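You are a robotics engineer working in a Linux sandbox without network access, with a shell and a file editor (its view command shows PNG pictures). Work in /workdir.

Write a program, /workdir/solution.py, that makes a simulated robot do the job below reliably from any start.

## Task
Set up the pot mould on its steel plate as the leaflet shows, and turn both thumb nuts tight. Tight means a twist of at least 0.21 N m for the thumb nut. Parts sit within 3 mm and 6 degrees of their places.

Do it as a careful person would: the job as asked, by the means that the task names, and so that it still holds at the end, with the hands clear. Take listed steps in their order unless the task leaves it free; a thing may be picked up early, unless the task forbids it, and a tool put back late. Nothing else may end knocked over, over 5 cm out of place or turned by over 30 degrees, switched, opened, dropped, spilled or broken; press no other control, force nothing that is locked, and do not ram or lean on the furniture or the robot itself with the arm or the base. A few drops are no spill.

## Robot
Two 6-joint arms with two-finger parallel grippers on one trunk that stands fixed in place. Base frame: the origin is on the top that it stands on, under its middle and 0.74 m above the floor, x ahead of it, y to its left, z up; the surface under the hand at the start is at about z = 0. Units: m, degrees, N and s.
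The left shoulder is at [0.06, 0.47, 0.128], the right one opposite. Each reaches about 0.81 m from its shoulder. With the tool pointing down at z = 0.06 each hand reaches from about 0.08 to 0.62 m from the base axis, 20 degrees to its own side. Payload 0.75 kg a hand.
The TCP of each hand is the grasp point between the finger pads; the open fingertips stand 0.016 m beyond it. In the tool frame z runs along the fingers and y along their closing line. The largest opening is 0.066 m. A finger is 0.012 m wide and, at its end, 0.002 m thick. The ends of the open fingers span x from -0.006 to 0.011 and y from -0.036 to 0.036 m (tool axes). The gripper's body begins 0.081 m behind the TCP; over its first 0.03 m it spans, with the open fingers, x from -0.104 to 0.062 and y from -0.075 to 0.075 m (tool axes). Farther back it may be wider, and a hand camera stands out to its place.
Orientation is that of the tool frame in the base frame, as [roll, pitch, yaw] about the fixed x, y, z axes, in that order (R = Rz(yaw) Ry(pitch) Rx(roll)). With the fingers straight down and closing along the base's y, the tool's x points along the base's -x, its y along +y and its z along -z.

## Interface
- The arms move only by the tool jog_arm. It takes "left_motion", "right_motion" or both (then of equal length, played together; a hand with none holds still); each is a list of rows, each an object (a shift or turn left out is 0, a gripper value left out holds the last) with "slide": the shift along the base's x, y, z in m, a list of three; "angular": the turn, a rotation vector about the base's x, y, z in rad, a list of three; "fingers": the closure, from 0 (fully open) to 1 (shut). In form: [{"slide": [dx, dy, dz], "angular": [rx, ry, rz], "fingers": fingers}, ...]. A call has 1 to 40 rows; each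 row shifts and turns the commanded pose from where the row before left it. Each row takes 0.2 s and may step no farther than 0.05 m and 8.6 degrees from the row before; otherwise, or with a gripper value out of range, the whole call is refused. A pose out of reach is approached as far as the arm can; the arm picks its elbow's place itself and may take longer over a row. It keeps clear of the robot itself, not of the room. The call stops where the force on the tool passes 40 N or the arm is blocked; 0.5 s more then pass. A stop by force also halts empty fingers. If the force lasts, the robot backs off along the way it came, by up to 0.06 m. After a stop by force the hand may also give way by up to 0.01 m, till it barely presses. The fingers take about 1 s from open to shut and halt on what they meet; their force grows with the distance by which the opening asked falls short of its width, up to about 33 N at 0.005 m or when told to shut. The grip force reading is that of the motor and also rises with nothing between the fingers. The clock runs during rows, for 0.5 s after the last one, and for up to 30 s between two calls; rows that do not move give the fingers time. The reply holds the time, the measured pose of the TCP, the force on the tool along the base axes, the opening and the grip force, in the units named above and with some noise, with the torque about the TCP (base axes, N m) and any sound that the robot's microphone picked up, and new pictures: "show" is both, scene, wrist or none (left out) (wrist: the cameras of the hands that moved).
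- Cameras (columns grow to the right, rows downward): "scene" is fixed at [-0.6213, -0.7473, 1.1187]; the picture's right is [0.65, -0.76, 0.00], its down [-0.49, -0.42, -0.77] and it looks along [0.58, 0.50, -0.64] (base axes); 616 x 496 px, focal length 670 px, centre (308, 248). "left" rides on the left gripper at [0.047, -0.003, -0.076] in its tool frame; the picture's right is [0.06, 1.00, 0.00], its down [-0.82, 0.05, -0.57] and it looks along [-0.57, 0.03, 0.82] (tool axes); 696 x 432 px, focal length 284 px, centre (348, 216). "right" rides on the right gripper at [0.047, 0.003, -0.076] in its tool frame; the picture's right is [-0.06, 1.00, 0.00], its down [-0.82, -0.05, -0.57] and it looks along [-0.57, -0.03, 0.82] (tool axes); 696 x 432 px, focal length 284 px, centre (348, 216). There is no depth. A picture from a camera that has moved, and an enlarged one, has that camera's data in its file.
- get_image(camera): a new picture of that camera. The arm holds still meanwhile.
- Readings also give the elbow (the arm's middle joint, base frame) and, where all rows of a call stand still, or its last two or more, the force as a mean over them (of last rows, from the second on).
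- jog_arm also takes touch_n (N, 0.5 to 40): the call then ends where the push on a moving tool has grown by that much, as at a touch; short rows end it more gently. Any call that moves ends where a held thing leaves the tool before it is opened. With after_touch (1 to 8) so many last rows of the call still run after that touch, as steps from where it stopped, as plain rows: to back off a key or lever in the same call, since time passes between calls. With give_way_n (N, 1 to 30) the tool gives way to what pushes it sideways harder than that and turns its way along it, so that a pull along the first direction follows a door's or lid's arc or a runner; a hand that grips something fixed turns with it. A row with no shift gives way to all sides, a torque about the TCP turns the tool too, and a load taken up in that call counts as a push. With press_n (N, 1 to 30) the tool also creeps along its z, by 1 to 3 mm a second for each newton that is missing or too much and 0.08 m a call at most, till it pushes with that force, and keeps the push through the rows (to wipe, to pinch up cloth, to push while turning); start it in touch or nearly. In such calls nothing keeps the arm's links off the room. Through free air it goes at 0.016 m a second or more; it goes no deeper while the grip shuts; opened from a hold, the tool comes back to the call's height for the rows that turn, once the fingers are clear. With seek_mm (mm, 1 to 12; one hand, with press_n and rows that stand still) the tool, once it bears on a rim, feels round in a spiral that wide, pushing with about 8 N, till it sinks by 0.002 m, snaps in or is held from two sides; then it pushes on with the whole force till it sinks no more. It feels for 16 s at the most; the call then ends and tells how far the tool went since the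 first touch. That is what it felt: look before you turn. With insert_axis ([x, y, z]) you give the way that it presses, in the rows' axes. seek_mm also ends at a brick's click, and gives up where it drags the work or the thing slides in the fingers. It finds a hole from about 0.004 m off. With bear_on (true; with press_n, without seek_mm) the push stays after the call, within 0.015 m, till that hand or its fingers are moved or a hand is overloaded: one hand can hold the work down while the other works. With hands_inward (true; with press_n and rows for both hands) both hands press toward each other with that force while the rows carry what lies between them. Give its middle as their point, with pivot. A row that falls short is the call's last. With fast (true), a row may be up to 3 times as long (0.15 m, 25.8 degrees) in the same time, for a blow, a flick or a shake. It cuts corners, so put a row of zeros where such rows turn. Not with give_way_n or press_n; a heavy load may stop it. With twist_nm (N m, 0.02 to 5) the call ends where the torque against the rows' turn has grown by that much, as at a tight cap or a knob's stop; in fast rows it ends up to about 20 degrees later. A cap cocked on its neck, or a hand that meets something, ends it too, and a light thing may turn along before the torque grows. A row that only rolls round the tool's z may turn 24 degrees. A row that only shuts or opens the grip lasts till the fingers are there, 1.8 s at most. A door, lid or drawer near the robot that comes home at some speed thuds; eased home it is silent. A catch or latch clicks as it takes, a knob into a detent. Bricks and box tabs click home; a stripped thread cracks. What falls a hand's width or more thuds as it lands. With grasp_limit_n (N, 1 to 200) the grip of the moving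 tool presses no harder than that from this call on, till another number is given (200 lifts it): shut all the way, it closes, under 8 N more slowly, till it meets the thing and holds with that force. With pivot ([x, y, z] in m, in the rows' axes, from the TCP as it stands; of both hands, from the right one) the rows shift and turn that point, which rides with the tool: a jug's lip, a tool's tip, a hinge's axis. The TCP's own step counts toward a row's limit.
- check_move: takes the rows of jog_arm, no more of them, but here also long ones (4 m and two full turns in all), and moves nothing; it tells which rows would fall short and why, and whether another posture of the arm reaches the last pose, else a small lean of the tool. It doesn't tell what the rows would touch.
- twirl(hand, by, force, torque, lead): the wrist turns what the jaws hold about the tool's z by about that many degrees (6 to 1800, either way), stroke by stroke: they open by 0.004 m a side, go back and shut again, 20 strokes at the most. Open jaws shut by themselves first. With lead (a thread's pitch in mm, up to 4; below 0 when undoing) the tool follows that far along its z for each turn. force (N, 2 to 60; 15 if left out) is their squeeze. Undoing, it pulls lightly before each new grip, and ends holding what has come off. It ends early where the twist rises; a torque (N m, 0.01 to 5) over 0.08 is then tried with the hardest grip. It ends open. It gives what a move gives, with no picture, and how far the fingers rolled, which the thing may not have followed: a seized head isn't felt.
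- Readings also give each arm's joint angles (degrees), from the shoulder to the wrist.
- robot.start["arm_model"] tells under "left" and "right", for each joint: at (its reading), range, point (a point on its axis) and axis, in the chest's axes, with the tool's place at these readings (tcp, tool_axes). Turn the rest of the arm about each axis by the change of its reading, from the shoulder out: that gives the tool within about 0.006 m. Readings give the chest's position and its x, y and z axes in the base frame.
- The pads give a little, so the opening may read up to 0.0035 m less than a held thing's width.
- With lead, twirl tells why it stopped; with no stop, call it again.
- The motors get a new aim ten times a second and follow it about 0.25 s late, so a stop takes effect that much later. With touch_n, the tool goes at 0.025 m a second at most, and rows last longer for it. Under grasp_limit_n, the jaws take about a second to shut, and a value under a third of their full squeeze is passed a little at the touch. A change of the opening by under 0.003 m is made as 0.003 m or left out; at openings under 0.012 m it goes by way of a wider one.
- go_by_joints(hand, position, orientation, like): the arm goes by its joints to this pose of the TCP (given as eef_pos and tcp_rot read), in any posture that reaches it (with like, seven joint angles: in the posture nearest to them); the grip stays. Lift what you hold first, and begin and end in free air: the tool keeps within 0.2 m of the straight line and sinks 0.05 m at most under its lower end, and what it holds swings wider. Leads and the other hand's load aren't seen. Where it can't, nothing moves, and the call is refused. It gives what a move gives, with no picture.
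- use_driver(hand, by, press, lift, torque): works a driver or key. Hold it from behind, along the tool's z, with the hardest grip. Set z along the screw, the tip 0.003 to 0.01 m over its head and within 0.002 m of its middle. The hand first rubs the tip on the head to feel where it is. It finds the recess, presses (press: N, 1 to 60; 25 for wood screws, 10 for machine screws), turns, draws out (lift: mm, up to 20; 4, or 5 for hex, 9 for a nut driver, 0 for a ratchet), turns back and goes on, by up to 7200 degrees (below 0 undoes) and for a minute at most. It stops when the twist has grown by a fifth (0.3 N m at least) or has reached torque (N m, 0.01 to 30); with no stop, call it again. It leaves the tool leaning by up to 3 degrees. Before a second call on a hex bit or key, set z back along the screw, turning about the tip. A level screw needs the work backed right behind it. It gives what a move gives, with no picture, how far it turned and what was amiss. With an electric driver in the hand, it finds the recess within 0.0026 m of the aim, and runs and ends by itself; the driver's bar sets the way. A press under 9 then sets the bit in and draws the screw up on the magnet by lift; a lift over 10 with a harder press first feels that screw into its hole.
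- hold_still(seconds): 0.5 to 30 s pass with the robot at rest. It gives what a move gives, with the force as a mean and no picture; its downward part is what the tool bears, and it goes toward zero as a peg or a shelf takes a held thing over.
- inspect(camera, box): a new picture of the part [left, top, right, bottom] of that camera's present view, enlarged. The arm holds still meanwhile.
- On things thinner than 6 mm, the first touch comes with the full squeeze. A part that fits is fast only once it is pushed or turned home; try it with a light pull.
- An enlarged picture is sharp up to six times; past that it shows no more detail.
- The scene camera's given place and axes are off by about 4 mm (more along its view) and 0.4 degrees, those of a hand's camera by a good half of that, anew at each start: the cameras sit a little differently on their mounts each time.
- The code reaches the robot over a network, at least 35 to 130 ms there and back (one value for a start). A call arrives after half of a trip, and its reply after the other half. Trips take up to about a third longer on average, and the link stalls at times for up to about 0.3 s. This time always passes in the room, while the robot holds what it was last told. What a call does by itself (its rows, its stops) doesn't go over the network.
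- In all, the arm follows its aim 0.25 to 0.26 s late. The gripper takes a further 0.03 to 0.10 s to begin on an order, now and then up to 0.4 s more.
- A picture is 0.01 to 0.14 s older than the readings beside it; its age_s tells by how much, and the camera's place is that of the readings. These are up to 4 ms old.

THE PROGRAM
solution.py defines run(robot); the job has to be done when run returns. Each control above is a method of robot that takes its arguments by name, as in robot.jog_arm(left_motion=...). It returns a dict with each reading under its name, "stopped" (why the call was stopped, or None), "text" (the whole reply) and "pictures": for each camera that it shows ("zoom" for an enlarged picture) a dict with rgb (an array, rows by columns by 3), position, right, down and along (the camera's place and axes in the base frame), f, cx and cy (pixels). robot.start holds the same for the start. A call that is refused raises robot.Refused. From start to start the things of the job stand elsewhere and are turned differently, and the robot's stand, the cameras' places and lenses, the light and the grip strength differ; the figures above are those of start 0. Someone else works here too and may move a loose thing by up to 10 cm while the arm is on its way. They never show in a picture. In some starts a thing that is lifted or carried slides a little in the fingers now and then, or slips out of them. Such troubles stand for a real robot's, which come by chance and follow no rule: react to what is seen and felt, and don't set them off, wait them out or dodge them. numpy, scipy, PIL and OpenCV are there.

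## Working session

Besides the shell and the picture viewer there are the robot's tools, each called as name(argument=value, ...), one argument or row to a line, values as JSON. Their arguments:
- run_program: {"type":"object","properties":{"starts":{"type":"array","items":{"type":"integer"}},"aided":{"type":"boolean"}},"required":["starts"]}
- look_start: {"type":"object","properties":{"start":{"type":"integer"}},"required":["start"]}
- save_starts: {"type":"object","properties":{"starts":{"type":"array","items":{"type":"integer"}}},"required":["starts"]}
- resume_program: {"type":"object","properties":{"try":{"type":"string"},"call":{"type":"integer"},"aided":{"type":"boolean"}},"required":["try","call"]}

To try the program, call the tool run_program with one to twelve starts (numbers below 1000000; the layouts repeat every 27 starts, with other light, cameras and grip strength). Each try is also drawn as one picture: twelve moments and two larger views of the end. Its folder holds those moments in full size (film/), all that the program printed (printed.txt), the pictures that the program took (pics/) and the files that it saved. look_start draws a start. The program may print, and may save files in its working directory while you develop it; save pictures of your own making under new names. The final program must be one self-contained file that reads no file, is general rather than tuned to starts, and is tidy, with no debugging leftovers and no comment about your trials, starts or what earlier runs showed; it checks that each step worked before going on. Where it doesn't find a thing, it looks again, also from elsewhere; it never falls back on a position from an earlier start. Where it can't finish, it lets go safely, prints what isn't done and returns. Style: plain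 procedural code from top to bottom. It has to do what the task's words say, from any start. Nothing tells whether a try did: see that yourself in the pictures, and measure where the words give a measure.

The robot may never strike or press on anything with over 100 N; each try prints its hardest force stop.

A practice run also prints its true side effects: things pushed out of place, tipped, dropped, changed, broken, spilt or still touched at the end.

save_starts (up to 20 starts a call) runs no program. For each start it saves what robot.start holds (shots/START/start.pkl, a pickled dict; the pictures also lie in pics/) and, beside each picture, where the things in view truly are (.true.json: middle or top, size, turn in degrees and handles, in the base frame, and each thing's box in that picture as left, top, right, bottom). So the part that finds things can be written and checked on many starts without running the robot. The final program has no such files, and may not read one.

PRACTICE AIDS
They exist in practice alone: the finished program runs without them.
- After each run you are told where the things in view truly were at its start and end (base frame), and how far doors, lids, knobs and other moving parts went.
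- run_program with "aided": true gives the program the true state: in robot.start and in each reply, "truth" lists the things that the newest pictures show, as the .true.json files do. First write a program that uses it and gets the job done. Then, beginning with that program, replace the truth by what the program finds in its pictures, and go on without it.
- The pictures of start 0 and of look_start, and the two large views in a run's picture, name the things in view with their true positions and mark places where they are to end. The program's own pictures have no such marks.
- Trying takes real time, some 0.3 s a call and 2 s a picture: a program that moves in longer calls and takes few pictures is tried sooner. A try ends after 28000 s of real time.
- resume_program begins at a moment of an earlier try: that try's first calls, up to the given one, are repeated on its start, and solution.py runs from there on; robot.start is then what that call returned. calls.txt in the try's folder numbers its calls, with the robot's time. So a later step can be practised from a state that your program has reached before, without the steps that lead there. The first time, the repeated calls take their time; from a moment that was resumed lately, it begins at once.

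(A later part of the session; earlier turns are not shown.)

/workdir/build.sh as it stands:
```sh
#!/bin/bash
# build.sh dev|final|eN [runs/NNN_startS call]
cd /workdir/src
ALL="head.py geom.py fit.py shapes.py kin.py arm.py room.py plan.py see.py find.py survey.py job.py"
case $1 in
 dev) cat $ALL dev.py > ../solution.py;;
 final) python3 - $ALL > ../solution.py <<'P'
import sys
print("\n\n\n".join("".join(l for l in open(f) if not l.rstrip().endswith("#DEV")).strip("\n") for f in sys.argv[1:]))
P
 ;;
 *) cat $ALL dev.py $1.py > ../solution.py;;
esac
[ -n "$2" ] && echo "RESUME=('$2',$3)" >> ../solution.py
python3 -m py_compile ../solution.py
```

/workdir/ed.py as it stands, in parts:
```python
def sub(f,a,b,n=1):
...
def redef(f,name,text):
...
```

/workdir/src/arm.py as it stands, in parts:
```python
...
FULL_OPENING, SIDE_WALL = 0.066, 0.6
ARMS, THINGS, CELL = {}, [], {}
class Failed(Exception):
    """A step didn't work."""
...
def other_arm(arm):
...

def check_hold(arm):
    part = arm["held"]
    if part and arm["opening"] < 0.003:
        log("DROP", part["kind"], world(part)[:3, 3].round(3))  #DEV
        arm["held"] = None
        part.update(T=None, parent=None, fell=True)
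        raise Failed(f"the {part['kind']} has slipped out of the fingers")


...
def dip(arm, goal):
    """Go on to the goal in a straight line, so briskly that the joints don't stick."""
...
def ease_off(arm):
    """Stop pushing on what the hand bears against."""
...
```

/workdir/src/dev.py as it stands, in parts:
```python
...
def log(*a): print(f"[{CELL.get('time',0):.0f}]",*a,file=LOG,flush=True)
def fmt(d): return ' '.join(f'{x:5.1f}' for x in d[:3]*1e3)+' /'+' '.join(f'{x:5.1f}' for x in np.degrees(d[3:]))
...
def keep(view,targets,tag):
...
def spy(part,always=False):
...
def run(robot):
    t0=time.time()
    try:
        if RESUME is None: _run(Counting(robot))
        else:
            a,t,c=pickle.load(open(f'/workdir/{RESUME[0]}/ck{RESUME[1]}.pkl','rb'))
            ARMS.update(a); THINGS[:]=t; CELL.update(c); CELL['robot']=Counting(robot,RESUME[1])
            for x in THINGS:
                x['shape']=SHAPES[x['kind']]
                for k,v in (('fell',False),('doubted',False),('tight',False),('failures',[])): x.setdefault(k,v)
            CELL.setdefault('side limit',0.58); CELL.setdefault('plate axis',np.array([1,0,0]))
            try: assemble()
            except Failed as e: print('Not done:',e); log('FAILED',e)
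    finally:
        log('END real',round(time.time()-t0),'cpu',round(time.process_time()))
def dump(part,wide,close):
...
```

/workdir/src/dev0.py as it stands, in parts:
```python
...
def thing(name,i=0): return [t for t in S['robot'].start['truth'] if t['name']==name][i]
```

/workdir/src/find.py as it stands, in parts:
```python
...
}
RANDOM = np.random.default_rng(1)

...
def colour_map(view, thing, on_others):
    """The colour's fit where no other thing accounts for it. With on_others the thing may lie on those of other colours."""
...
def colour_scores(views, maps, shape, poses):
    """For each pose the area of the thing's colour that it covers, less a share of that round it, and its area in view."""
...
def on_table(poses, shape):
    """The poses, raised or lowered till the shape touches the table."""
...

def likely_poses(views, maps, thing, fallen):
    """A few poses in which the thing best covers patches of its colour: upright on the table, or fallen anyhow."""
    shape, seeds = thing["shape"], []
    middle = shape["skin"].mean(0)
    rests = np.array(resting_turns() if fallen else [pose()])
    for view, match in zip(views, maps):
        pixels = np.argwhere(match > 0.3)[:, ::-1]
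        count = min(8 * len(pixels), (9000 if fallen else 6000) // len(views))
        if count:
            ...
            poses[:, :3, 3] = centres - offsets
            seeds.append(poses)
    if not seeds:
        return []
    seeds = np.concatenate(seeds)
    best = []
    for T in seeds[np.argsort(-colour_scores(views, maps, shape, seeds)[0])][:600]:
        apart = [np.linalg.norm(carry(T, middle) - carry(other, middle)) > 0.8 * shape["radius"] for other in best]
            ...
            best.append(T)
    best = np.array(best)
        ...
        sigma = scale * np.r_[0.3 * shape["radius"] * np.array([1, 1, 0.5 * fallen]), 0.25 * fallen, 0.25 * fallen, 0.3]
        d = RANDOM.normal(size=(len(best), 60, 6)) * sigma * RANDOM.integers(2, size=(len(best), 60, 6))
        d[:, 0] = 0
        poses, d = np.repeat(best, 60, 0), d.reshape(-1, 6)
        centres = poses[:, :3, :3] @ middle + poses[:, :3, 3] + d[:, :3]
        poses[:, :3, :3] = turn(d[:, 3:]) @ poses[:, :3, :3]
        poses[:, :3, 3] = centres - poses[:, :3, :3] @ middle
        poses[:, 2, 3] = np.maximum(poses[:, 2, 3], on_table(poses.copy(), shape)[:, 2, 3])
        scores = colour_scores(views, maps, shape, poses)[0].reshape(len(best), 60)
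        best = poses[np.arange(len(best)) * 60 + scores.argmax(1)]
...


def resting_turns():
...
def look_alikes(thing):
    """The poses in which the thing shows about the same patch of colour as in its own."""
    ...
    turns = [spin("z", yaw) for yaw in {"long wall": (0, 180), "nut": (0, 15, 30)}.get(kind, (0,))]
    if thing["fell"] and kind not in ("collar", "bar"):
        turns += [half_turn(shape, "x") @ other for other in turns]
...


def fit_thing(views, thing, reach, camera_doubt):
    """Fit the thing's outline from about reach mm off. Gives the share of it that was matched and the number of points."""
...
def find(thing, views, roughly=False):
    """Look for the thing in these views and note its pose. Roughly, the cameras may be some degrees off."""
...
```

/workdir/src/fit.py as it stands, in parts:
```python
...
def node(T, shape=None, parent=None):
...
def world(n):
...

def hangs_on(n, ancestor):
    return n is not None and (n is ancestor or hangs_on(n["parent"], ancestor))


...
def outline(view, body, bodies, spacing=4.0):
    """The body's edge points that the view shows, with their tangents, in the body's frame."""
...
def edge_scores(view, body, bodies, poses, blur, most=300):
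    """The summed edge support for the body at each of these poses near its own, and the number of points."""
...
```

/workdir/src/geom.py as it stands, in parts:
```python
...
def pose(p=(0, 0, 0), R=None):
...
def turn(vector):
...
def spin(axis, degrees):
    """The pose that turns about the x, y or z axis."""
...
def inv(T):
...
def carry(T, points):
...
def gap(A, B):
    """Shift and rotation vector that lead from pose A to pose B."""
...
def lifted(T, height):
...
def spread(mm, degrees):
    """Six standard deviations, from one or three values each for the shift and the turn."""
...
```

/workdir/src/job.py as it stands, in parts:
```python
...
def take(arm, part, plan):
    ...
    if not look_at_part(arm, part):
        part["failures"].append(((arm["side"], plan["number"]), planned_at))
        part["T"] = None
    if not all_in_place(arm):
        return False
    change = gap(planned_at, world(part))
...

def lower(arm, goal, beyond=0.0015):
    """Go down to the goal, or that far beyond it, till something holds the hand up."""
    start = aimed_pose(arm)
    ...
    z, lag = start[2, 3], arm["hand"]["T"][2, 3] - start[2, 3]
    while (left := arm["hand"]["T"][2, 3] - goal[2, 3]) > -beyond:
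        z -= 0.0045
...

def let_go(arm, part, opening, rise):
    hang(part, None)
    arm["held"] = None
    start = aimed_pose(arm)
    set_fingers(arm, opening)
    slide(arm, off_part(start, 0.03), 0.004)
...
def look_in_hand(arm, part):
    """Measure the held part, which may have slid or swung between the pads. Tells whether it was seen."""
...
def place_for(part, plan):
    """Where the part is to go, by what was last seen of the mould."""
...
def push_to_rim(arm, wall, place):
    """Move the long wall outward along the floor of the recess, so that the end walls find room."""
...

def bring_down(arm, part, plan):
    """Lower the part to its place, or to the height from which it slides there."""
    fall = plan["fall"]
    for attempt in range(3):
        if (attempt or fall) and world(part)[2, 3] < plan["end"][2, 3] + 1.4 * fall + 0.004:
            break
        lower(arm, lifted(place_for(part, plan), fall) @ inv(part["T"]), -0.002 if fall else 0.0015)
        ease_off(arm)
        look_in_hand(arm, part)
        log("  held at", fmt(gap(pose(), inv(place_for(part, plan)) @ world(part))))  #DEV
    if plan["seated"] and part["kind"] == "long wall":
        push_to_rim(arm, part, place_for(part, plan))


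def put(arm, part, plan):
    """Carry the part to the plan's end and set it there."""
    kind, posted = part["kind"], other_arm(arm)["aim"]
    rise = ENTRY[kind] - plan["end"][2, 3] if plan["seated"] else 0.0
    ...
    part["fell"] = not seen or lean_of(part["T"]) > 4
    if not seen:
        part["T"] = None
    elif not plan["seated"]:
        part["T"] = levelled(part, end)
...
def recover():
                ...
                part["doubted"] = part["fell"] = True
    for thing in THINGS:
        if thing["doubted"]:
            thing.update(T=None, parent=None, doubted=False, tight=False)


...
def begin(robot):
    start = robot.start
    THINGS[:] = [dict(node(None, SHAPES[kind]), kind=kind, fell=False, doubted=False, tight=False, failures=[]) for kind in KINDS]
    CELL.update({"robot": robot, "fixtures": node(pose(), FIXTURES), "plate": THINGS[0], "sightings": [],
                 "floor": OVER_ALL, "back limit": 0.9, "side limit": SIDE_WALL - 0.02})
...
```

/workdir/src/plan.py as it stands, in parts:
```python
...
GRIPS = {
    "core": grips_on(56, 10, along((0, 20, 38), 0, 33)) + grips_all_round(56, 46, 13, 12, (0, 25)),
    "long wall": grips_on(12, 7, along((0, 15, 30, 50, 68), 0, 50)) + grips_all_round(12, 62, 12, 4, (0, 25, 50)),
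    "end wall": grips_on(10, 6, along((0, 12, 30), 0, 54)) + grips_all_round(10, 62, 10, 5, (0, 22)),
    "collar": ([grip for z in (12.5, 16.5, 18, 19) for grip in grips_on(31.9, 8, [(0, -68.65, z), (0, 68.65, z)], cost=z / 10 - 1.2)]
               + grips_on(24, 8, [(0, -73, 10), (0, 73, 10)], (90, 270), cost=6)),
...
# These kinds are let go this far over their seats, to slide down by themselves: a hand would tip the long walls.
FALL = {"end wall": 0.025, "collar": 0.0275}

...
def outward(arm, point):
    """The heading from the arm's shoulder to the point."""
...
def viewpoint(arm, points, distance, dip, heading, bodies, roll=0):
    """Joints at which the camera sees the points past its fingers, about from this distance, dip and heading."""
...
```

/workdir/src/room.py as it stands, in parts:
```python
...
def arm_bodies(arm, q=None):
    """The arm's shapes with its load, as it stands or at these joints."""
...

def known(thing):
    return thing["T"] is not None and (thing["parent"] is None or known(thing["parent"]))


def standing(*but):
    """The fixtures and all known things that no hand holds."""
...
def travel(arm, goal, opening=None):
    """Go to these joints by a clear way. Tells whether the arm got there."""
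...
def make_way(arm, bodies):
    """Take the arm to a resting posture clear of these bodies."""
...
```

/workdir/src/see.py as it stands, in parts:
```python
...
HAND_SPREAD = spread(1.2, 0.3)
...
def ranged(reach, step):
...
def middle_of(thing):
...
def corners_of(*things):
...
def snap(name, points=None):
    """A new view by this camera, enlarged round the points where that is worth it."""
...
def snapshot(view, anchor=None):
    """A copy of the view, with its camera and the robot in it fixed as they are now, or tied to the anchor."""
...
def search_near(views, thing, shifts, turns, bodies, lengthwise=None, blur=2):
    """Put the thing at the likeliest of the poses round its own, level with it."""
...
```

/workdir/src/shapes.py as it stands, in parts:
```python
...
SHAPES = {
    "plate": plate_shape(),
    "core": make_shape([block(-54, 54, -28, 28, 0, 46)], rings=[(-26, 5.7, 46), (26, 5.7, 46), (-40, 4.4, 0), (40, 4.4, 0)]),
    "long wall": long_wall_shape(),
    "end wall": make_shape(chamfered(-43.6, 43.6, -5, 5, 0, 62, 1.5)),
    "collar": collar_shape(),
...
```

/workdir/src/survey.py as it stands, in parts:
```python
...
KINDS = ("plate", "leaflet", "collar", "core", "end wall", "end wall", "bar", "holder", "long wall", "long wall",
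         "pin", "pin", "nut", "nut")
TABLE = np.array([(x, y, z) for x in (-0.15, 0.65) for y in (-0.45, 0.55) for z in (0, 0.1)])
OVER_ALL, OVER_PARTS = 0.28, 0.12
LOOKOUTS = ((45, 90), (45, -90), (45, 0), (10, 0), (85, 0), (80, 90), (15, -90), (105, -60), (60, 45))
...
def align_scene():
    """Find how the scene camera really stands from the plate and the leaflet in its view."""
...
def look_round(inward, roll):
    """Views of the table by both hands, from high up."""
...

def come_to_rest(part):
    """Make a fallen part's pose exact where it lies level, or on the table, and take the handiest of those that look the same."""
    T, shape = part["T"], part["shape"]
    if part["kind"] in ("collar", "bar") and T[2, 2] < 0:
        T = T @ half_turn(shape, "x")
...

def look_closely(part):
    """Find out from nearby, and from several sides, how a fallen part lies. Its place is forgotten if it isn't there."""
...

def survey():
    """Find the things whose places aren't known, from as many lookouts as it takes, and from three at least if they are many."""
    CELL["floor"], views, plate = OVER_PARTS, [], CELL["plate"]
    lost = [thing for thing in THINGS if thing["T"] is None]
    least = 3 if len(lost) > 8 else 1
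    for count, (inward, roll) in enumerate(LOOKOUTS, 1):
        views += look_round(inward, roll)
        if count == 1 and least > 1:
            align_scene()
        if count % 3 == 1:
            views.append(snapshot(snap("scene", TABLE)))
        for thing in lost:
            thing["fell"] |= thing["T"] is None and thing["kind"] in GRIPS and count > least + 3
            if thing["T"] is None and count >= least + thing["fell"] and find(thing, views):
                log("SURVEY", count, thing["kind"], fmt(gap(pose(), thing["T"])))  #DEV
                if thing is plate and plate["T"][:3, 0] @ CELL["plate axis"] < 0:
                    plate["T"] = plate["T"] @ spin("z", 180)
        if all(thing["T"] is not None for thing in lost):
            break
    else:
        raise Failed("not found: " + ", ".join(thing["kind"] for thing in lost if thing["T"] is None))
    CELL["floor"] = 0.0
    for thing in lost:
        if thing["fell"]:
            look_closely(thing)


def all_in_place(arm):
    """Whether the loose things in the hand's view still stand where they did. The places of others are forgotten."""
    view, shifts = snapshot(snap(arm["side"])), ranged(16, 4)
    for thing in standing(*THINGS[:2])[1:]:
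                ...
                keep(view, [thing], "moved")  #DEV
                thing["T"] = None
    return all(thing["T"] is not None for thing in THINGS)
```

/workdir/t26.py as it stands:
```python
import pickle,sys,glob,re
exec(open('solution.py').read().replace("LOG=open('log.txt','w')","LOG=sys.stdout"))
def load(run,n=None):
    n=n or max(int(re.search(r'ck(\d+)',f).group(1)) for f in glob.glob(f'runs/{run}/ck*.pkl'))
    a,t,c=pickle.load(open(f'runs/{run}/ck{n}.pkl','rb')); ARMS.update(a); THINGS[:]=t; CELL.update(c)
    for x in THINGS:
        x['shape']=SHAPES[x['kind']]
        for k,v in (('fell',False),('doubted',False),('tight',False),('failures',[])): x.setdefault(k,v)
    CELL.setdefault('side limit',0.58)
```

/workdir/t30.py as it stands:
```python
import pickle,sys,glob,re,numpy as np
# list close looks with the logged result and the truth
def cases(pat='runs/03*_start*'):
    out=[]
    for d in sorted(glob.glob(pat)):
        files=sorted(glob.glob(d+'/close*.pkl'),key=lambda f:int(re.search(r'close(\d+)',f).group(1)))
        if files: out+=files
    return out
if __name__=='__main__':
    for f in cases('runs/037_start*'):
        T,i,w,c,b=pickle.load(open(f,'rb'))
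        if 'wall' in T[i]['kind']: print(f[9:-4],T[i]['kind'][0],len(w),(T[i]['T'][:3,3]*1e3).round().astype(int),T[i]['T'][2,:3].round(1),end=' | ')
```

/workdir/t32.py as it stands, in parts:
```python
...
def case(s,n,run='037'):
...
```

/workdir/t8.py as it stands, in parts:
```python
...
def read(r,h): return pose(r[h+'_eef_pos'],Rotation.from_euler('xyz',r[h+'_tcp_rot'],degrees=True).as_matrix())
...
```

```bash
cd /workdir && cp -r src src_bak5 && python3 - <<'E'
from ed import *
# end wall: one smooth dip, then it slides
sub('plan.py','FALL = {"end wall": 0.025, "collar": 0.0275}','FALL = {"end wall": 0.042, "collar": 0.0275}')
redef('job.py','bring_down','''def bring_down(arm, part, plan):
    """Lower the part to its place, or in one go to the height from which it slides there."""
    if plan["fall"]:
        if world(part)[2, 3] > plan["end"][2, 3] + plan["fall"] + 0.01:
            dip(arm, lifted(place_for(part, plan), plan["fall"] - 0.002) @ inv(part["T"]))
            log("  held at", fmt(gap(pose(), inv(place_for(part, plan)) @ world(part))))  #DEV
        return
    for _ in range(3):
        lower(arm, place_for(part, plan) @ inv(part["T"]))
        ease_off(arm)
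        look_in_hand(arm, part)
        log("  held at", fmt(gap(pose(), inv(place_for(part, plan)) @ world(part))))  #DEV
        if world(part)[2, 3] < plan["end"][2, 3] + 0.004:
            break
    if plan["seated"] and part["kind"] == "long wall":
        push_to_rim(arm, part, place_for(part, plan))
''')
sub('job.py','''def lower(arm, goal, beyond=0.0015):
    """Go down to the goal, or that far beyond it, till something holds the hand up."""''','''def lower(arm, goal):
    """Go down to the goal, and a little beyond it, till something holds the hand up."""''')
sub('job.py','> -beyond:','> -0.0015:')
# remember where a lost thing was
sub('room.py','''def known(thing):
    return thing["T"] is not None and (thing["parent"] is None or known(thing["parent"]))


''','')
sub('fit.py','''def hangs_on(n, ancestor):''','''def known(n):
    return n["T"] is not None and (n["parent"] is None or known(n["parent"]))


def hangs_on(n, ancestor):''')
sub('arm.py','''def check_hold(arm):''','''def forget(thing):
    """Give up the thing's pose, and note where it was last."""
    thing.update(last=middle_of(thing) if known(thing) else thing["last"], T=None, parent=None, doubted=False, tight=False)


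def check_hold(arm):''')
sub('arm.py','''        arm["held"] = None
        part.update(T=None, parent=None, fell=True)
''','''        arm["held"], part["fell"] = None, True
        forget(part)
''')
sub('job.py','''planned_at))
        part["T"] = None
''','''planned_at))
        part["T"] = planned_at
        forget(part)
''')
sub('job.py','''    if not seen:
        part["T"] = None
''','''    if not seen:
        forget(part)
''')
sub('job.py','''    for thing in THINGS:
        if thing["doubted"]:
            thing.update(T=None, parent=None, doubted=False, tight=False)
''','''    for thing in reversed(THINGS):
        if thing["doubted"]:
            forget(thing)
''')
sub('job.py','''    THINGS[:] = [dict(node(None, SHAPES[kind]), kind=kind, fell=False, doubted=False, tight=False, failures=[]) for kind in KINDS]
''','''    THINGS[:] = [dict(node(None, SHAPES[kind]), kind=kind, last=None, fell=False, doubted=False, tight=False, failures=[])
                 for kind in KINDS]
''')
sub('survey.py','''                thing["T"] = None
    return all''','''                forget(thing)
    return all''')
sub('dev.py',"('failures',[])","('failures',[]),('last',None)")
E
sed -i "s/('failures',\[\])/('failures',[]),('last',None)/" t26.py; cat ed.py; grep -n "middle_of\b" src/*.py | grep def
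```

```text
def sub(f,a,b,n=1):
    f='/workdir/src/'+f; s=open(f).read(); assert s.count(a)>=1,(f,a); open(f,'w').write(s.replace(a,b) if n==0 else s.replace(a,b,n))
def redef(f,name,text):
    "replace a top-level def"
    import re
    f='/workdir/src/'+f; s=open(f).read(); a=s.index(f'def {name}('); m=re.search(r'\n\n\n(?=\S)',s[a:]); b=a+m.start() if m else len(s.rstrip('\n'))
    open(f,'w').write(s[:a]+text.strip('\n')+s[b:] if text.strip() else s[:a].rstrip('\n')+s[b:])
src/see.py:18:def middle_of(thing):
```

```bash
cd /workdir && python3 - <<'E'
from ed import *
sub('find.py','''def likely_poses(views, maps, thing, fallen):
    """A few poses in which the thing best covers patches of its colour: upright on the table, or fallen anyhow."""
    shape, seeds = thing["shape"], []
''','''def likely_poses(views, maps, thing, fallen, within):
    """A few poses in which the thing best covers patches of its colour: upright on the table, or fallen anyhow.

    They lie within this distance of where the thing was last, if that is known."""
    shape, seeds = thing["shape"], []
''')
sub('find.py','''            seeds.append(poses)
    if not seeds:
        return []
    seeds = np.concatenate(seeds)
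    best = []
''','''            seeds += list(poses if thing["last"] is None else poses[np.hypot(*(centres - thing["last"])[:, :2].T) < within])
    if not seeds:
        return []
    seeds, best = np.array(seeds), []
''')
redef('find.py','find','''def find(thing, views, roughly=False, within=np.inf):
    """Look for the thing in these views and note its pose. Roughly, the cameras may be some degrees off."""
    thing["T"], shape, fallen = None, thing["shape"], thing["fell"]
    maps = [colour_map(view, thing, fallen) for view in views]
    guesses = likely_poses(views, maps, thing, False, within)
    if fallen:
        guesses = guesses[:1] + likely_poses(views, maps, thing, True, within)
    best, tried = (0, 0, None), []
    for guess in guesses:
        if any(np.linalg.norm(gap(guess, other) * (1, 1, 1, 0.03, 0.03, 0.03)) < 0.004 for other in tried) or len(tried) > 5:
            continue
        tried.append(guess)
        sizes = [colour_scores([view], [match], shape, guess[None])[1][0] * view["f"] / np.linalg.norm(gap(world(view["camera"]), guess)[:3])
                 for view, match in zip(views, maps)]
        near = [views[k] for k in np.argsort(sizes)[-4:]]
        thing["T"] = guess
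        for thing["T"] in look_alikes(thing):
            share, count = fit_thing(near, thing, max(6, 60 * shape["radius"] * (1 + roughly)), spread(4, 1))
            score, area = colour_scores(views, maps, shape, thing["T"][None])
            log("    try", thing["kind"], fmt(gap(pose(), thing["T"])), round(share, 2), count, (score / (area + 1e-9)).round(2))  #DEV
            if share > 0.44 + 12 / (count + 25) and score[0] > 0.05 * area[0] and share ** 4 * count > best[0]:
                best = share ** 4 * count, share, thing["T"]
        if best[1] > 0.7 and not fallen:
            break
    thing["T"] = best[2]
    return thing["T"] is not None
''')
sub('find.py','kind not in ("collar", "bar"):','kind not in EITHER_WAY_UP:')
sub('find.py','RANDOM = np.random.default_rng(1)','EITHER_WAY_UP = ("end wall", "collar", "bar")\nRANDOM = np.random.default_rng(1)')
sub('survey.py','in ("collar", "bar") and T[2, 2] < 0','in EITHER_WAY_UP and T[2, 2] < 0')
E
./build.sh dev; cat > t33.py <<'E'
exec(open('t32.py').read().split("if __name__")[0])
import time
for a in sys.argv[1:]:
    s,n=a.split(':'); part,w,c=case(s,n); t0=time.time()
    part['last']=middle_of(part); first=part['T']
    out=[]
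    guesses=look_alikes(part)[:1 if part['kind']=='pin' else None]
    for tag,gs in (('s',guesses),('f',None)):
        if gs is None: gs=look_alikes(part)[:1 if part['kind']=='pin' else None] if find(part,w,within=0.05+part['shape']['radius']) else []
        for part['T'] in gs:
            if tag=='s': fit_thing(w,part,max(6,120*part['shape']['radius']),spread(2,0.5))
            sh,cn=fit_thing(c,part,4,HAND_SPREAD); out.append((sh,f"{tag}{sh:.2f}/{cn:.0f}@{part['T'][2,2]:.1f}",middle_of(part),part['T'][2,:3]))
    b=max(out,key=lambda o:o[0])
    print(a,part['kind'],(b[2]*1e3).round().astype(int),b[3].round(1),' '.join(o[1] for o in out),f'{time.time()-t0:.0f}s',flush=True)
E
(python3 t33.py 6:164 6:191 6:223 6:325 6:416 6:515 6:632 7:170 7:240 7:340 7:503 11:161 14:159 9:159 > v/o1.txt &  python3 t33.py 2:164 2:418 2:446 2:587 8:194 10:158 6:1168 11:327 11:353 6:969 9:687 11:834 > v/o2.txt; wait; cat v/o1.txt v/o2.txt | sed 's/  */ /g; s/long wall//; s/\[ /[/g')
```

```text
6:164  [192 84 31] [-0. 0. 1.] s0.53/4069@1.0 s0.45/3847@1.0 s0.30/2273@-1.0 s0.42/2511@-1.0 8s
6:191  [193 83 30] [-0. 0. 1.] s0.90/4086@1.0 s0.61/3867@1.0 s0.62/2268@-1.0 s0.79/2510@-1.0 f0.37/673@0.0 f0.27/773@0.0 f0.24/804@-0.1 f0.23/822@-0.1 6s
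6:223  [194 82 30] [-0. 0. 1.] s0.35/2304@-0.3 s0.28/1781@-0.1 s0.17/1798@-0.0 s0.32/1907@0.0 f0.91/1308@1.0 f0.52/1539@1.0 f0.58/965@-1.0 f0.86/807@-1.0 6s
6:325  [193 83 30] [-0. 0. 1.] s0.71/2554@-1.0 s0.61/2447@-1.0 s0.40/3658@1.0 s0.89/3918@1.0 6s
6:416  [192 85 37] [-0.1 0. 1. ] s0.41/4027@1.0 s0.26/3843@1.0 s0.30/2247@-1.0 s0.36/2475@-1.0 5s
6:515  [194 88 34] [0.2 0. 1. ] s0.25/2396@-0.9 s0.22/2155@-1.0 s0.24/3507@1.0 s0.41/3860@1.0 f0.40/1144@-0.1 f0.35/1410@-0.1 f0.26/1942@-0.1 f0.26/1665@0.0 6s
6:632  [191 83 30] [-0. -0. -1.] s0.26/2747@-0.4 s0.22/2613@-0.4 s0.20/2976@0.4 s0.18/2771@0.4 f0.78/873@-1.0 f0.55/1063@-1.0 f0.42/1624@1.0 f0.71/1453@1.0 6s
7:170  [249 179 31] [0. -0. 1.] s0.89/2301@-1.0 s0.35/2413@-1.0 s0.59/4056@1.0 s0.95/3875@1.0 f0.89/2301@-1.0 f0.63/2467@-1.0 f0.52/4046@1.0 f0.79/3877@1.0 6s
7:240  [248 179 31] [0. -0. 1.] s0.85/2332@-1.0 s0.58/2535@-1.0 s0.48/3992@1.0 s0.94/3867@1.0 f0.82/3879@1.0 f0.51/3983@1.0 f0.49/2531@-1.0 f0.71/2334@-1.0 6s
7:340  [249 181 31] [0. -0. -1.] s0.63/3507@1.0 s0.32/3752@1.0 s0.34/2341@-1.0 s0.72/2017@-1.0 f0.68/3515@1.0 f0.42/3791@1.0 f0.44/2336@-1.0 f0.50/2056@-1.0 6s
7:503  [248 179 31] [0. -0. 1.] s0.30/3700@1.0 s0.25/3776@0.9 s0.17/2455@-0.9 s0.24/2424@-1.0 f0.92/3656@1.0 f0.55/3838@1.0 f0.58/2440@-1.0 f0.80/2261@-1.0 6s
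11:161  [69 210 29] [0. -0. 1.] s0.75/2531@-1.0 s0.50/2447@-1.0 s0.41/3765@1.0 s0.88/3776@1.0 f0.75/2530@-1.0 f0.58/2444@-1.0 f0.41/3781@1.0 f0.71/3762@1.0 6s
14:159  [203 17 31] [0. 0. 1.] s0.68/2446@-1.0 s0.51/2344@-1.0 s0.59/3897@1.0 s0.84/3996@1.0 f0.54/2478@-1.0 f0.38/2370@-1.0 f0.35/3899@1.0 f0.26/4016@1.0 6s
9:159  [231 226 31] [-0. 0. 1.] s0.61/2540@-1.0 s0.48/2471@-1.0 s0.42/3658@1.0 s0.77/3821@1.0 f0.63/3831@1.0 f0.42/3757@1.0 f0.49/2470@-1.0 f0.61/2539@-1.0 6s
2:164  [234 141 8] [0. -1. 0.] s0.31/2820@-0.0 s0.32/3015@-0.0 s0.61/2853@0.0 s0.45/2699@-0.0 f0.65/2862@0.0 f0.53/2666@-0.0 f0.50/2794@0.0 f0.43/2985@0.0 9s
2:418  [314 34 21] [-0. 0.8 -0.6] s0.85/2126@-0.6 s0.51/2401@-0.6 s0.38/3193@0.6 s0.63/3105@0.6 f0.47/2418@-0.5 f0.40/2695@-0.4 f0.29/3171@0.4 f0.30/2887@0.4 8s
2:446  [314 32 26] [-0. -0.9 -0.5] s0.42/2156@-0.6 s0.50/2725@-0.5 s0.26/3372@0.6 s0.41/3106@0.6 f0.40/2378@-0.4 f0.38/2549@-0.4 f0.23/2938@0.3 f0.29/2550@0.3 7s
2:587  [178 180 7] [0. 1. -0.1] s0.71/3068@0.1 s0.39/3294@0.1 s0.45/2987@-0.1 s0.72/2756@-0.1 f0.73/2753@-0.1 f0.39/2981@-0.1 f0.42/3293@0.1 f0.70/3064@0.1 7s
8:194  [177 137 14] [0. -1. -0.2] s0.61/3098@-0.2 s0.28/2803@-0.3 s0.42/3149@0.3 s0.43/3356@0.2 f0.47/3158@-0.2 f0.40/2916@-0.2 f0.28/3156@0.3 f0.30/3391@0.3 7s
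10:158  [142 -26 12] [0.1 1. -0.1] s0.92/2570@-0.1 s0.28/2708@-0.1 s0.41/2698@0.1 s0.78/2579@0.1 f0.78/2569@-0.1 f0.49/2700@-0.1 f0.42/2698@0.1 f0.78/2576@0.1 7s
6:1168  [238 -27 20] [0. 1. 0.1] s0.80/2410@0.1 s0.43/2564@0.1 s0.48/2838@-0.1 s0.68/2685@-0.0 f0.80/2412@0.1 f0.43/2566@0.1 f0.45/2836@-0.1 f0.66/2684@-0.0 7s
11:327  [229 33 -3] [0.1 0.9 -0.5] s0.37/478@-0.2 s0.45/477@-0.5 s0.18/286@-0.0 s0.29/826@0.2 f0.35/1606@-0.0 f0.27/1090@0.1 f0.20/1228@-0.2 f0.35/1306@-0.2 6s
11:353  [250 10 14] [0. -1. -0.] s0.66/624@-0.0 s0.38/1478@-0.2 s0.35/1092@0.1 s0.58/902@0.0 f0.43/2029@-0.3 f0.24/1281@-0.3 f0.14/1080@0.3 f0.42/1626@0.2 6s
6:969  [286 -34 41] [-0.1 1. -0.1] s0.34/2842@-0.3 s0.35/2223@-0.1 s0.30/1448@0.1 s0.22/2045@0.0 f0.31/1725@-1.0 f0.28/1473@-1.0 f0.29/2619@1.0 f0.28/3022@1.0 6s
9:687  [272 -3 19] [0. -1. -0.2] s0.48/551@-0.2 s0.38/1529@-0.1 s0.31/1124@0.0 s0.36/999@0.4 f0.40/2318@-1.0 f0.34/1921@-1.0 f0.28/3138@1.0 f0.23/3131@1.0 6s
11:834  [270 -74 17] [-0. -1. 0.] s0.36/659@0.1 s0.26/550@0.1 s0.30/462@-0.1 s0.37/588@-0.1 f0.32/824@-0.0 f0.23/1075@0.0 f0.26/1136@-0.0 f0.46/793@0.0 6s
```

```bash
cd /workdir && python3 - <<'E'
from ed import *
sub('find.py','''        d = RANDOM.normal(size=(len(best), 60, 6)) * sigma * RANDOM.integers(2, size=(len(best), 60, 6))
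        d[:, 0] = 0
        poses, d = np.repeat(best, 60, 0), d.reshape(-1, 6)
        centres = poses[:, :3, :3] @ middle + poses[:, :3, 3] + d[:, :3]
        poses[:, :3, :3] = turn(d[:, 3:]) @ poses[:, :3, :3]
        poses[:, :3, 3] = centres - poses[:, :3, :3] @ middle
        poses[:, 2, 3] = np.maximum(poses[:, 2, 3], on_table(poses.copy(), shape)[:, 2, 3])
''','''        poses = scattered(best, shape, sigma, 60)
''')
sub('find.py','''def likely_poses(''','''def scattered(poses, shape, sigma, count):
    """So many poses round each of these, itself the first, and none in the table."""
    d = RANDOM.normal(size=(len(poses), count, 6)) * sigma * RANDOM.integers(2, size=(len(poses), count, 6))
    d[:, 0] = 0
    poses, d, middle = np.repeat(poses, count, 0), d.reshape(-1, 6), shape["skin"].mean(0)
    centres = poses[:, :3, :3] @ middle + poses[:, :3, 3] + d[:, :3]
    poses[:, :3, :3] = turn(d[:, 3:]) @ poses[:, :3, :3]
    poses[:, :3, 3] = centres - poses[:, :3, :3] @ middle
    poses[:, 2, 3] = np.maximum(poses[:, 2, 3], on_table(poses.copy(), shape)[:, 2, 3])
    return poses


def likely_poses(''')
E
./build.sh dev; cat > t33.py <<'E'
exec(open('t32.py').read().split("if __name__")[0])
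import time
def laid_down(T,shape):
    upward = max((rest[2, :3] for rest in resting_turns()), key=lambda way: way @ T[2, :3])
    tilt, middle = np.cross(T[:3, :3] @ upward, (0, 0, 1)), carry(T, shape["middle"])
    tilt=tilt*np.arcsin(np.linalg.norm(tilt))/max(np.linalg.norm(tilt),1e-9)
    return on_table((pose(middle, turn(tilt)) @ pose(-middle) @ T)[None],shape)[0]
def search_all_ways(views, thing):
    bodies, shape = standing()[1:], thing["shape"]
    for scale in 0.72 ** np.arange(8):
        poses = scattered(thing["T"][None], shape, scale * np.repeat([0.003 + 0.06 * shape["radius"], 0.14], 3), 1200)
        thing["T"] = poses[sum(edge_scores(view, thing, bodies, poses, 2 if scale>0.3 else 1, 150)[0] for view in views).argmax()]
for a in sys.argv[1:]:
    s,n=a.split(':'); part,w,c=case(s,n); t0=time.time()
    part['last']=middle_of(part); first=part['T']
    out=[]; shape=part['shape']
    k=1 if part['kind']=='pin' else None
    gs={'s':look_alikes(part)[:k]}
    gs['l']=[laid_down(T,shape) for T in gs['s']]
    gs['f']=look_alikes(part)[:k] if find(part,w,within=0.05+part['shape']['radius']) else []
    for tag in gs:
        for part['T'] in gs[tag]:
            if tag=='l': search_near(w,part,ranged(14,1.5),ranged(9,1.5),standing()[1:])
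            search_all_ways(w,part)
            sh,cn=fit_thing(c,part,3,HAND_SPREAD); out.append((sh,f"{tag}{sh*100:.0f}{'^' if part['T'][2,2]>.8 else 'v' if part['T'][2,2]<-.8 else ''}",middle_of(part),part['T'][2,:3],cn))
    b=max(out,key=lambda o:o[0])
    print(a,part['kind'],(b[2]*1e3).round().astype(int),b[3].round(1),int(b[4]),' '.join(o[1] for o in out),f'{time.time()-t0:.0f}s',flush=True)
E
(python3 t33.py 6:164 6:191 6:223 6:325 6:416 6:515 6:632 7:170 7:240 7:340 7:503 11:161 14:159 9:159 > v/o1.txt &  python3 t33.py 2:164 2:418 2:446 2:587 8:194 10:158 6:1168 11:327 11:353 6:969 9:687 11:834 > v/o2.txt; wait; cat v/o1.txt v/o2.txt | sed 's/  */ /g; s/long wall//; s/\[ /[/g')
```

```text
6:164  [193 83 31] [-0. 0. 1.] 4089 s89^ s61^ s62v s79v l89^ l61^ l62v l78v 12s
6:191  [193 83 31] [-0. 0. 1.] 4088 s90^ s62^ s62v s80v l90^ l62^ l62v l80v 12s
6:223  [194 83 30] [0. 0. 1.] 1299 s30 s25 s28 s40 l32 l29 l29 l40 f87v f58v f60^ f94^ 13s
6:325  [193 83 30] [-0. 0. 1.] 3921 s78v s58v s61^ s88^ l78v l58v l61^ l88^ f88^ f37^ f37v f78v 15s
6:416  [193 83 31] [-0. 0. 1.] 3998 s87^ s57^ s63v s76v l87^ l57^ l63v l76v 12s
6:515  [193 83 31] [-0. 0. 1.] 4043 s77v s62v s60^ s88^ l76v l61v l59^ l88^ f21 f25 f30 f23 14s
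6:632  [192 83 32] [0. -0. 1.] 1450 s19 s34 s18 s17 l29 l38 l45 l39 f80v f56v f52^ f87^ 14s
7:170  [249 179 31] [0. -0. 1.] 3876 s89v s63v s61^ s95^ l89v l63v l60^ l95^ f89v f63v f60^ f95^ 16s
7:240  [248 179 31] [0. -0. 1.] 3867 s83v s57v s59^ s94^ l83v l57v l58^ l94^ 12s
7:340  [248 179 31] [0. -0. 1.] 3490 s91^ s50^ s57v s89v l91^ l50^ l55v l89v f89v f56v f50^ f91^ 15s
7:503  [249 179 31] [0. -0. 1.] 3655 s92^ s41^ s41v s82v l92^ l54^ l58v l82v f91^ f54^ f58v f81v 14s
11:161  [69 210 29] [0. -0. 1.] 3774 s76v s59v s49^ s88^ l76v l59v l48^ l88^ f77v f58v f48^ f88^ 14s
14:159  [203 17 31] [0. 0. 1.] 3996 s68v s50v s59^ s84^ l68v l50v l59^ l84^ f84^ f59^ f50v f68v 14s
9:159  [231 226 31] [-0. 0. 1.] 3819 s61v s48v s45^ s74^ l62v l45v l37^ l77^ f75^ f45^ f48v f63v 13s
2:164  [232 142 7] [0. -1. 0.] 2876 s36 s52 s70 s53 l39 l53 l70 l47 f64 f43 f39 f53 16s
2:418  [314 34 21] [-0. 0.8 -0.6] 2127 s85 s51 s36 s65 l45 l29 l38 l38 f44 f49 f38 f38 16s
2:446  [314 34 21] [-0. 0.8 -0.6] 2142 s85 s51 s38 s64 l52 l35 l24 l37 f85 f51 f39 f62 16s
2:587  [179 180 7] [0. 1. -0.1] 2755 s70 s45 s34 s73 l70 l45 l39 l73 f73 f36 f42 f70 16s
8:194  [177 137 14] [0. -1. -0.2] 3077 s62 s49 s42 s45 l63 l47 l49 l43 f62 f47 f48 f46 14s
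10:158  [142 -26 12] [0.1 1. -0.1] 2571 s92 s47 s46 s76 l92 l46 l46 l77 f92 f46 f48 f75 16s
6:1168  [238 -26 20] [0. 1. 0.1] 2292 s82 s49 s42 s65 l84 l19 l16 l65 f85 f44 f39 f65 16s
11:327  [222 10 13] [-0. -0.9 -0.4] 1732 s29 s13 s18 s30 l58 l12 l39 l43 12s
11:353  [228 9 40] [-0. 0. -1.] 2041 s64 s29 s31 s56 l35 l26 l37 l25 f73v f53v f37^ f44^ 15s
6:969  [279 -28 39] [0. 0. -1.] 1631 s39 s26 s46 s30 l32 l29 l28 l39 f68v f61v f34^ f41^ 14s
9:687  [260 -5 42] [-0. -0.3 1. ] 3339 s57 s44 s34 s64 l37 l40 l39 l62 f59v f45v f42^ f64^ 12s
11:834  [320 7 44] [0. 0. 1.] 1650 s22 s30 s22 s43 l28 l33 l19 l48 f84v f65v f56^ f85^ 11s
```

```bash
cd /workdir && python3 - <<'E'
from ed import *
redef('survey.py','look_closely','''def fit_all_ways(wide, close, part):
    """Fit a fallen part, which may lie anyhow, to wide and close views. Gives the matched share of its outline."""
    shape, bodies = part["shape"], standing()[1:]
    for scale in 0.72 ** np.arange(8):
        poses = scattered(part["T"][None], shape, scale * np.repeat([0.003 + 0.06 * shape["radius"], 0.14], 3), 1200)
        scores = sum(edge_scores(view, part, bodies, poses, 1 + (scale > 0.3), 150)[0] for view in wide)
        part["T"] = poses[scores.argmax()]
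    share, count = fit_thing(close, part, 3, HAND_SPREAD)
    log("    close", fmt(gap(pose(), part["T"])), round(share, 2), count)  #DEV
    return share * count / (count + 40)


def look_closely(part):
    """Find out from nearby, and from several sides, how a fallen part lies. Its place is forgotten if it isn't there."""
    wide, close, last = [], [], part["last"]
    points = corners_of(part) + 0.012 * np.sign(corners_of(part) - middle_of(part))
    for arm in ARMS.values():
        for dip, swing in ((42, 35), (55, -35)):
            q = viewpoint(arm, points, 0.17 + part["shape"]["radius"], dip, outward(arm, middle_of(part)) + swing,
                          standing() + arm_bodies(other_arm(arm)))
            if q is not None and travel(arm, q, FULL_OPENING):
                wide.append(snapshot(snap(arm["side"])))
                close.append(snapshot(snap(arm["side"], points)))
        make_way(arm, arm_bodies(other_arm(arm)))
    dump(part, wide, close)  #DEV
    if wide:
        alike, results = 1 if part["kind"] == "pin" else None, []
        guesses, part["last"] = look_alikes(part)[:alike], middle_of(part)
        guesses += look_alikes(part)[:alike] if find(part, wide, within=0.05 + part["shape"]["radius"]) else []
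        for part["T"] in guesses:
            results.append((fit_all_ways(wide, close, part) + 0.015 * part["T"][2, 2], part["T"]))
        match, part["T"] = max(results, key=lambda result: result[0])
        log("CLOSE", part["kind"], round(match, 2), (middle_of(part) * 1e3).round(), part["T"][2, :3].round(2), spy(part, True))  #DEV
        for view in close: keep(view, [part], "close")  #DEV
        if match < 0.5:
            part.update(T=None, last=last)
            return
    come_to_rest(part)
''')
sub('survey.py','''def come_to_rest(part):''','''def look_down_at(point):
    """Views of the table round this point by both hands."""
    views = []
    for arm in ARMS.values():
        q = viewpoint(arm, np.array([(*point[:2], 0.02)]), 0.33, 70, outward(arm, point), standing() + arm_bodies(other_arm(arm)))
        if q is not None and travel(arm, q, FULL_OPENING):
            views.append(snapshot(snap(arm["side"])))
        make_way(arm, arm_bodies(other_arm(arm)))
    return views


def come_to_rest(part):''')
redef('survey.py','survey','''def survey():
    """Find the things whose places aren't known, from as many lookouts as it takes, and from three at least if they are many.

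    A lost thing is first looked for near its last place."""
    CELL["floor"], plate = OVER_PARTS, CELL["plate"]
    lost = [thing for thing in THINGS if thing["T"] is None]
    least = 3 if len(lost) > 8 else 1
    views = [view for thing in lost[:3] if thing["last"] is not None for view in look_down_at(thing["last"])]
    for count, (inward, roll) in enumerate(LOOKOUTS, 1):
        views += look_round(inward, roll)
        if count == 1 and least > 1:
            align_scene()
        if count % 3 == 1:
            views.append(snapshot(snap("scene", TABLE)))
        for thing in lost:
            thing["fell"] |= thing["T"] is None and thing["kind"] in GRIPS and count > least + 3
            within = thing["shape"]["radius"] + 0.12 + 0.01 * count ** 2
            if thing["T"] is None and count >= least + thing["fell"] and find(thing, views, within=within):
                log("SURVEY", count, thing["kind"], fmt(gap(pose(), thing["T"])))  #DEV
                if thing is plate and plate["T"][:3, 0] @ CELL["plate axis"] < 0:
                    plate["T"] = plate["T"] @ spin("z", 180)
        if all(thing["T"] is not None for thing in lost):
            break
    else:
        raise Failed("not found: " + ", ".join(thing["kind"] for thing in lost if thing["T"] is None))
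    CELL["floor"] = 0.0
    for thing in lost:
        if thing["fell"]:
            look_closely(thing)
''')
E
./build.sh dev; cat > t34.py <<'E'
exec(open('t32.py').read().split("if __name__")[0])
import time
from t30 import cases
fs=cases('runs/037_start*')
k0=int(sys.argv[1])
for f in fs[k0::2]:
    s,n=re.search(r'start(\d+)/close(\d+)',f).groups(); part,w,c=case(s,n); t0=time.time()
    if part['kind']=='long wall' or (s=='7' and part['kind']=='bar' and int(n)>1230) or not w: continue
    part['last']=middle_of(part); out=[]
    k=1 if part['kind']=='pin' else None
    gs={'s':look_alikes(part)[:k]}
    gs['f']=look_alikes(part)[:k] if find(part,w,within=0.05+part['shape']['radius']) else []
    for tag in gs:
        o=[]
        for part['T'] in gs[tag]:
            sh=fit_all_ways(w,c,part); o.append((sh,f"{tag}{sh*100:.0f}{'^' if part['T'][2,2]>.8 else 'v' if part['T'][2,2]<-.8 else ''}",middle_of(part),part['T'][2,:3]))
        if part['kind'] in('nut','core') and o: o=[max(o[:len(o)//2],key=lambda x:x[0]),max(o[len(o)//2:],key=lambda x:x[0])]
        out+=o
    b=max(out,key=lambda o:o[0])
    print(f'{s}:{n}',part['kind'][:4],(b[2]*1e3).round().astype(int),b[3].round(1),' '.join(o[1] for o in out),flush=True)
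E
(python3 t34.py 0 > v/o1.txt &  python3 t34.py 1 > v/o2.txt; wait; cat v/o1.txt v/o2.txt | sort -k2,2 -k1,1V| sed 's/  */ /g; s/\[ /[/g; s/-0\. /0 /g; s/0\. /0 /g')
```

```text
2:918 bar [99 -12 8] [0 0 1.] s98^ f98^
7:1198 bar [230 -103 8] [0 0 1.] s95^ f95^
7:1224 bar [230 -103 7] [0 0 -1.] s96v f96^
8:661 bar [310 -115 79] [0 0 1.] s96^ f96v
9:953 bar [154 44 6] [0 0 -1.] s97v f95^
10:748 bar [203 -25 7] [0 0 1.] s97^ f97^
11:1301 bar [177 -11 13] [0 -0.5 0.8] s96^ f92v
2:848 coll [371 -234 6] [0 0 1.] s84^ f84^
7:1071 coll [511 -187 7] [0 0 1.] s78^ f78^
8:575 coll [400 -150 54] [0 -0.5 0.9] s86^
9:877 coll [399 -130 42] [0.1 0.4 0.9] s76^
10:639 coll [446 -294 6] [0 0 1.] s80^ f80v
10:680 coll [481 -237 14] [-0.1 0 1. ] s81^ f81v
11:739 coll [401 -93 23] [0 0 -1.] s81^ f82v
2:88 core [68 -144 34] [-0.1 -0.2 1. ] s97^ s87v f97^ f87v
6:83 core [539 -169 23] [0 0 1.] s96^ s87v f96^ f87v
7:88 core [221 -152 32] [0 0.4 0.9] s97^ s86v f97^ f86v
8:85 core [221 -189 22] [0 0 1.] s96^ s86v f96^ f86v
9:84 core [135 -105 23] [0 0 1.] s97^ s86v f96^ f86v
10:84 core [146 -157 31] [0.1 0 1. ] s97^ s88v f97^ f88v
11:85 core [168 -4 30] [0 -0.3 1. ] s96^ s85v f96^ f85v
14:83 core [359 -72 39] [0 0 1.] s95^ s82v f95^ f82v
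2:334 end [314 179 5] [0 -1. 0.] s73 f82
6:751 end [433 125 18] [0 -0.9 -0.4] s95 f83
6:954 end [327 37 41] [0 0 1.] s75v f76^
6:1025 end [340 29 36] [0 1. -0.1] s41
6:1085 end [324 -95 39] [0 0 -1.] s32 f88v
6:1111 end [323 -96 41] [0 0 -1.] s57 f85v
7:849 end [325 120 7] [0 1. 0.] s82 f82
8:383 end [394 118 30] [0 0 -1.] s96v f96v
9:334 end [278 86 90] [-0.1 1. 0.1] s25
9:357 end [278 90 67] [-0.8 -0.4 0.4] s26 f88
9:380 end [282 88 101] [-0.2 1. -0.2] s26
9:403 end [289 77 72] [0 0.8 -0.6] s19
9:426 end [277 82 99] [-0.3 -0.9 -0.1] s18
9:449 end [261 72 101] [0.3 -0.9 0.1] s22
9:476 end [284 80 83] [0 -1. 0.] s25
9:499 end [272 82 47] [0.1 -1. -0.1] s26
9:540 end [297 101 27] [0 0.9 0.4] s30 f39
9:563 end [292 97 33] [0 0.8 -0.6] s39
9:586 end [279 100 46] [0 0.3 -1. ] s21 f78v
10:320 end [381 171 4] [0 -1. 0.] s85 f68
10:361 end [463 176 5] [0 -1. -0.] s76 f80
10:461 end [463 176 5] [0 1. 0.] s78 f78
11:579 end [391 275 5] [0 1. 0.] s72 f79
11:804 end [270 -57 40] [0 0 -1.] s46 f82v
11:819 end [285 66 48] [0 1. 0.] s50 f38
11:938 end [288 56 17] [0 0.9 -0.4] s43
11:961 end [269 47 74] [0 1. 0.1] s39
11:987 end [267 -57 39] [0 0 -1.] s53 f91v
14:336 end [457 129 29] [0 0 -1.] s96v f88^
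2:1191 nut [186 -9 11] [0 0.2 -1. ] s39v s29^
2:1214 nut [415 -53 11] [0.3 0 -1. ] s27v s29^ f41v f25^
2:1240 nut [186 -10 11] [-0.1 0.1 -1. ] s40v s28^
2:1263 nut [417 -39 12] [-0.1 0.1 -1. ] s25v s26^ f34v f22^
2:1289 nut [413 -55 16] [0.2 0.2 -1. ] s25v s27^ f29v f27
2:1315 nut [384 -11 13] [0 0.2 -1. ] s19v s30^ f33^ f35v
9:1256 nut [234 383 10] [0 0 -1.] s86v s48^ f86v f50^
2:1007 pin [277 279 9] [-1. 0 0.1] s82 f82
7:1121 pin [475 219 10] [-1. 0 0.1] s87 f87
9:1097 pin [370 77 45] [0 0 1.] s89^ f88^
11:877 pin [461 -34 10] [-1. 0.1 0.1] s88 f88
```

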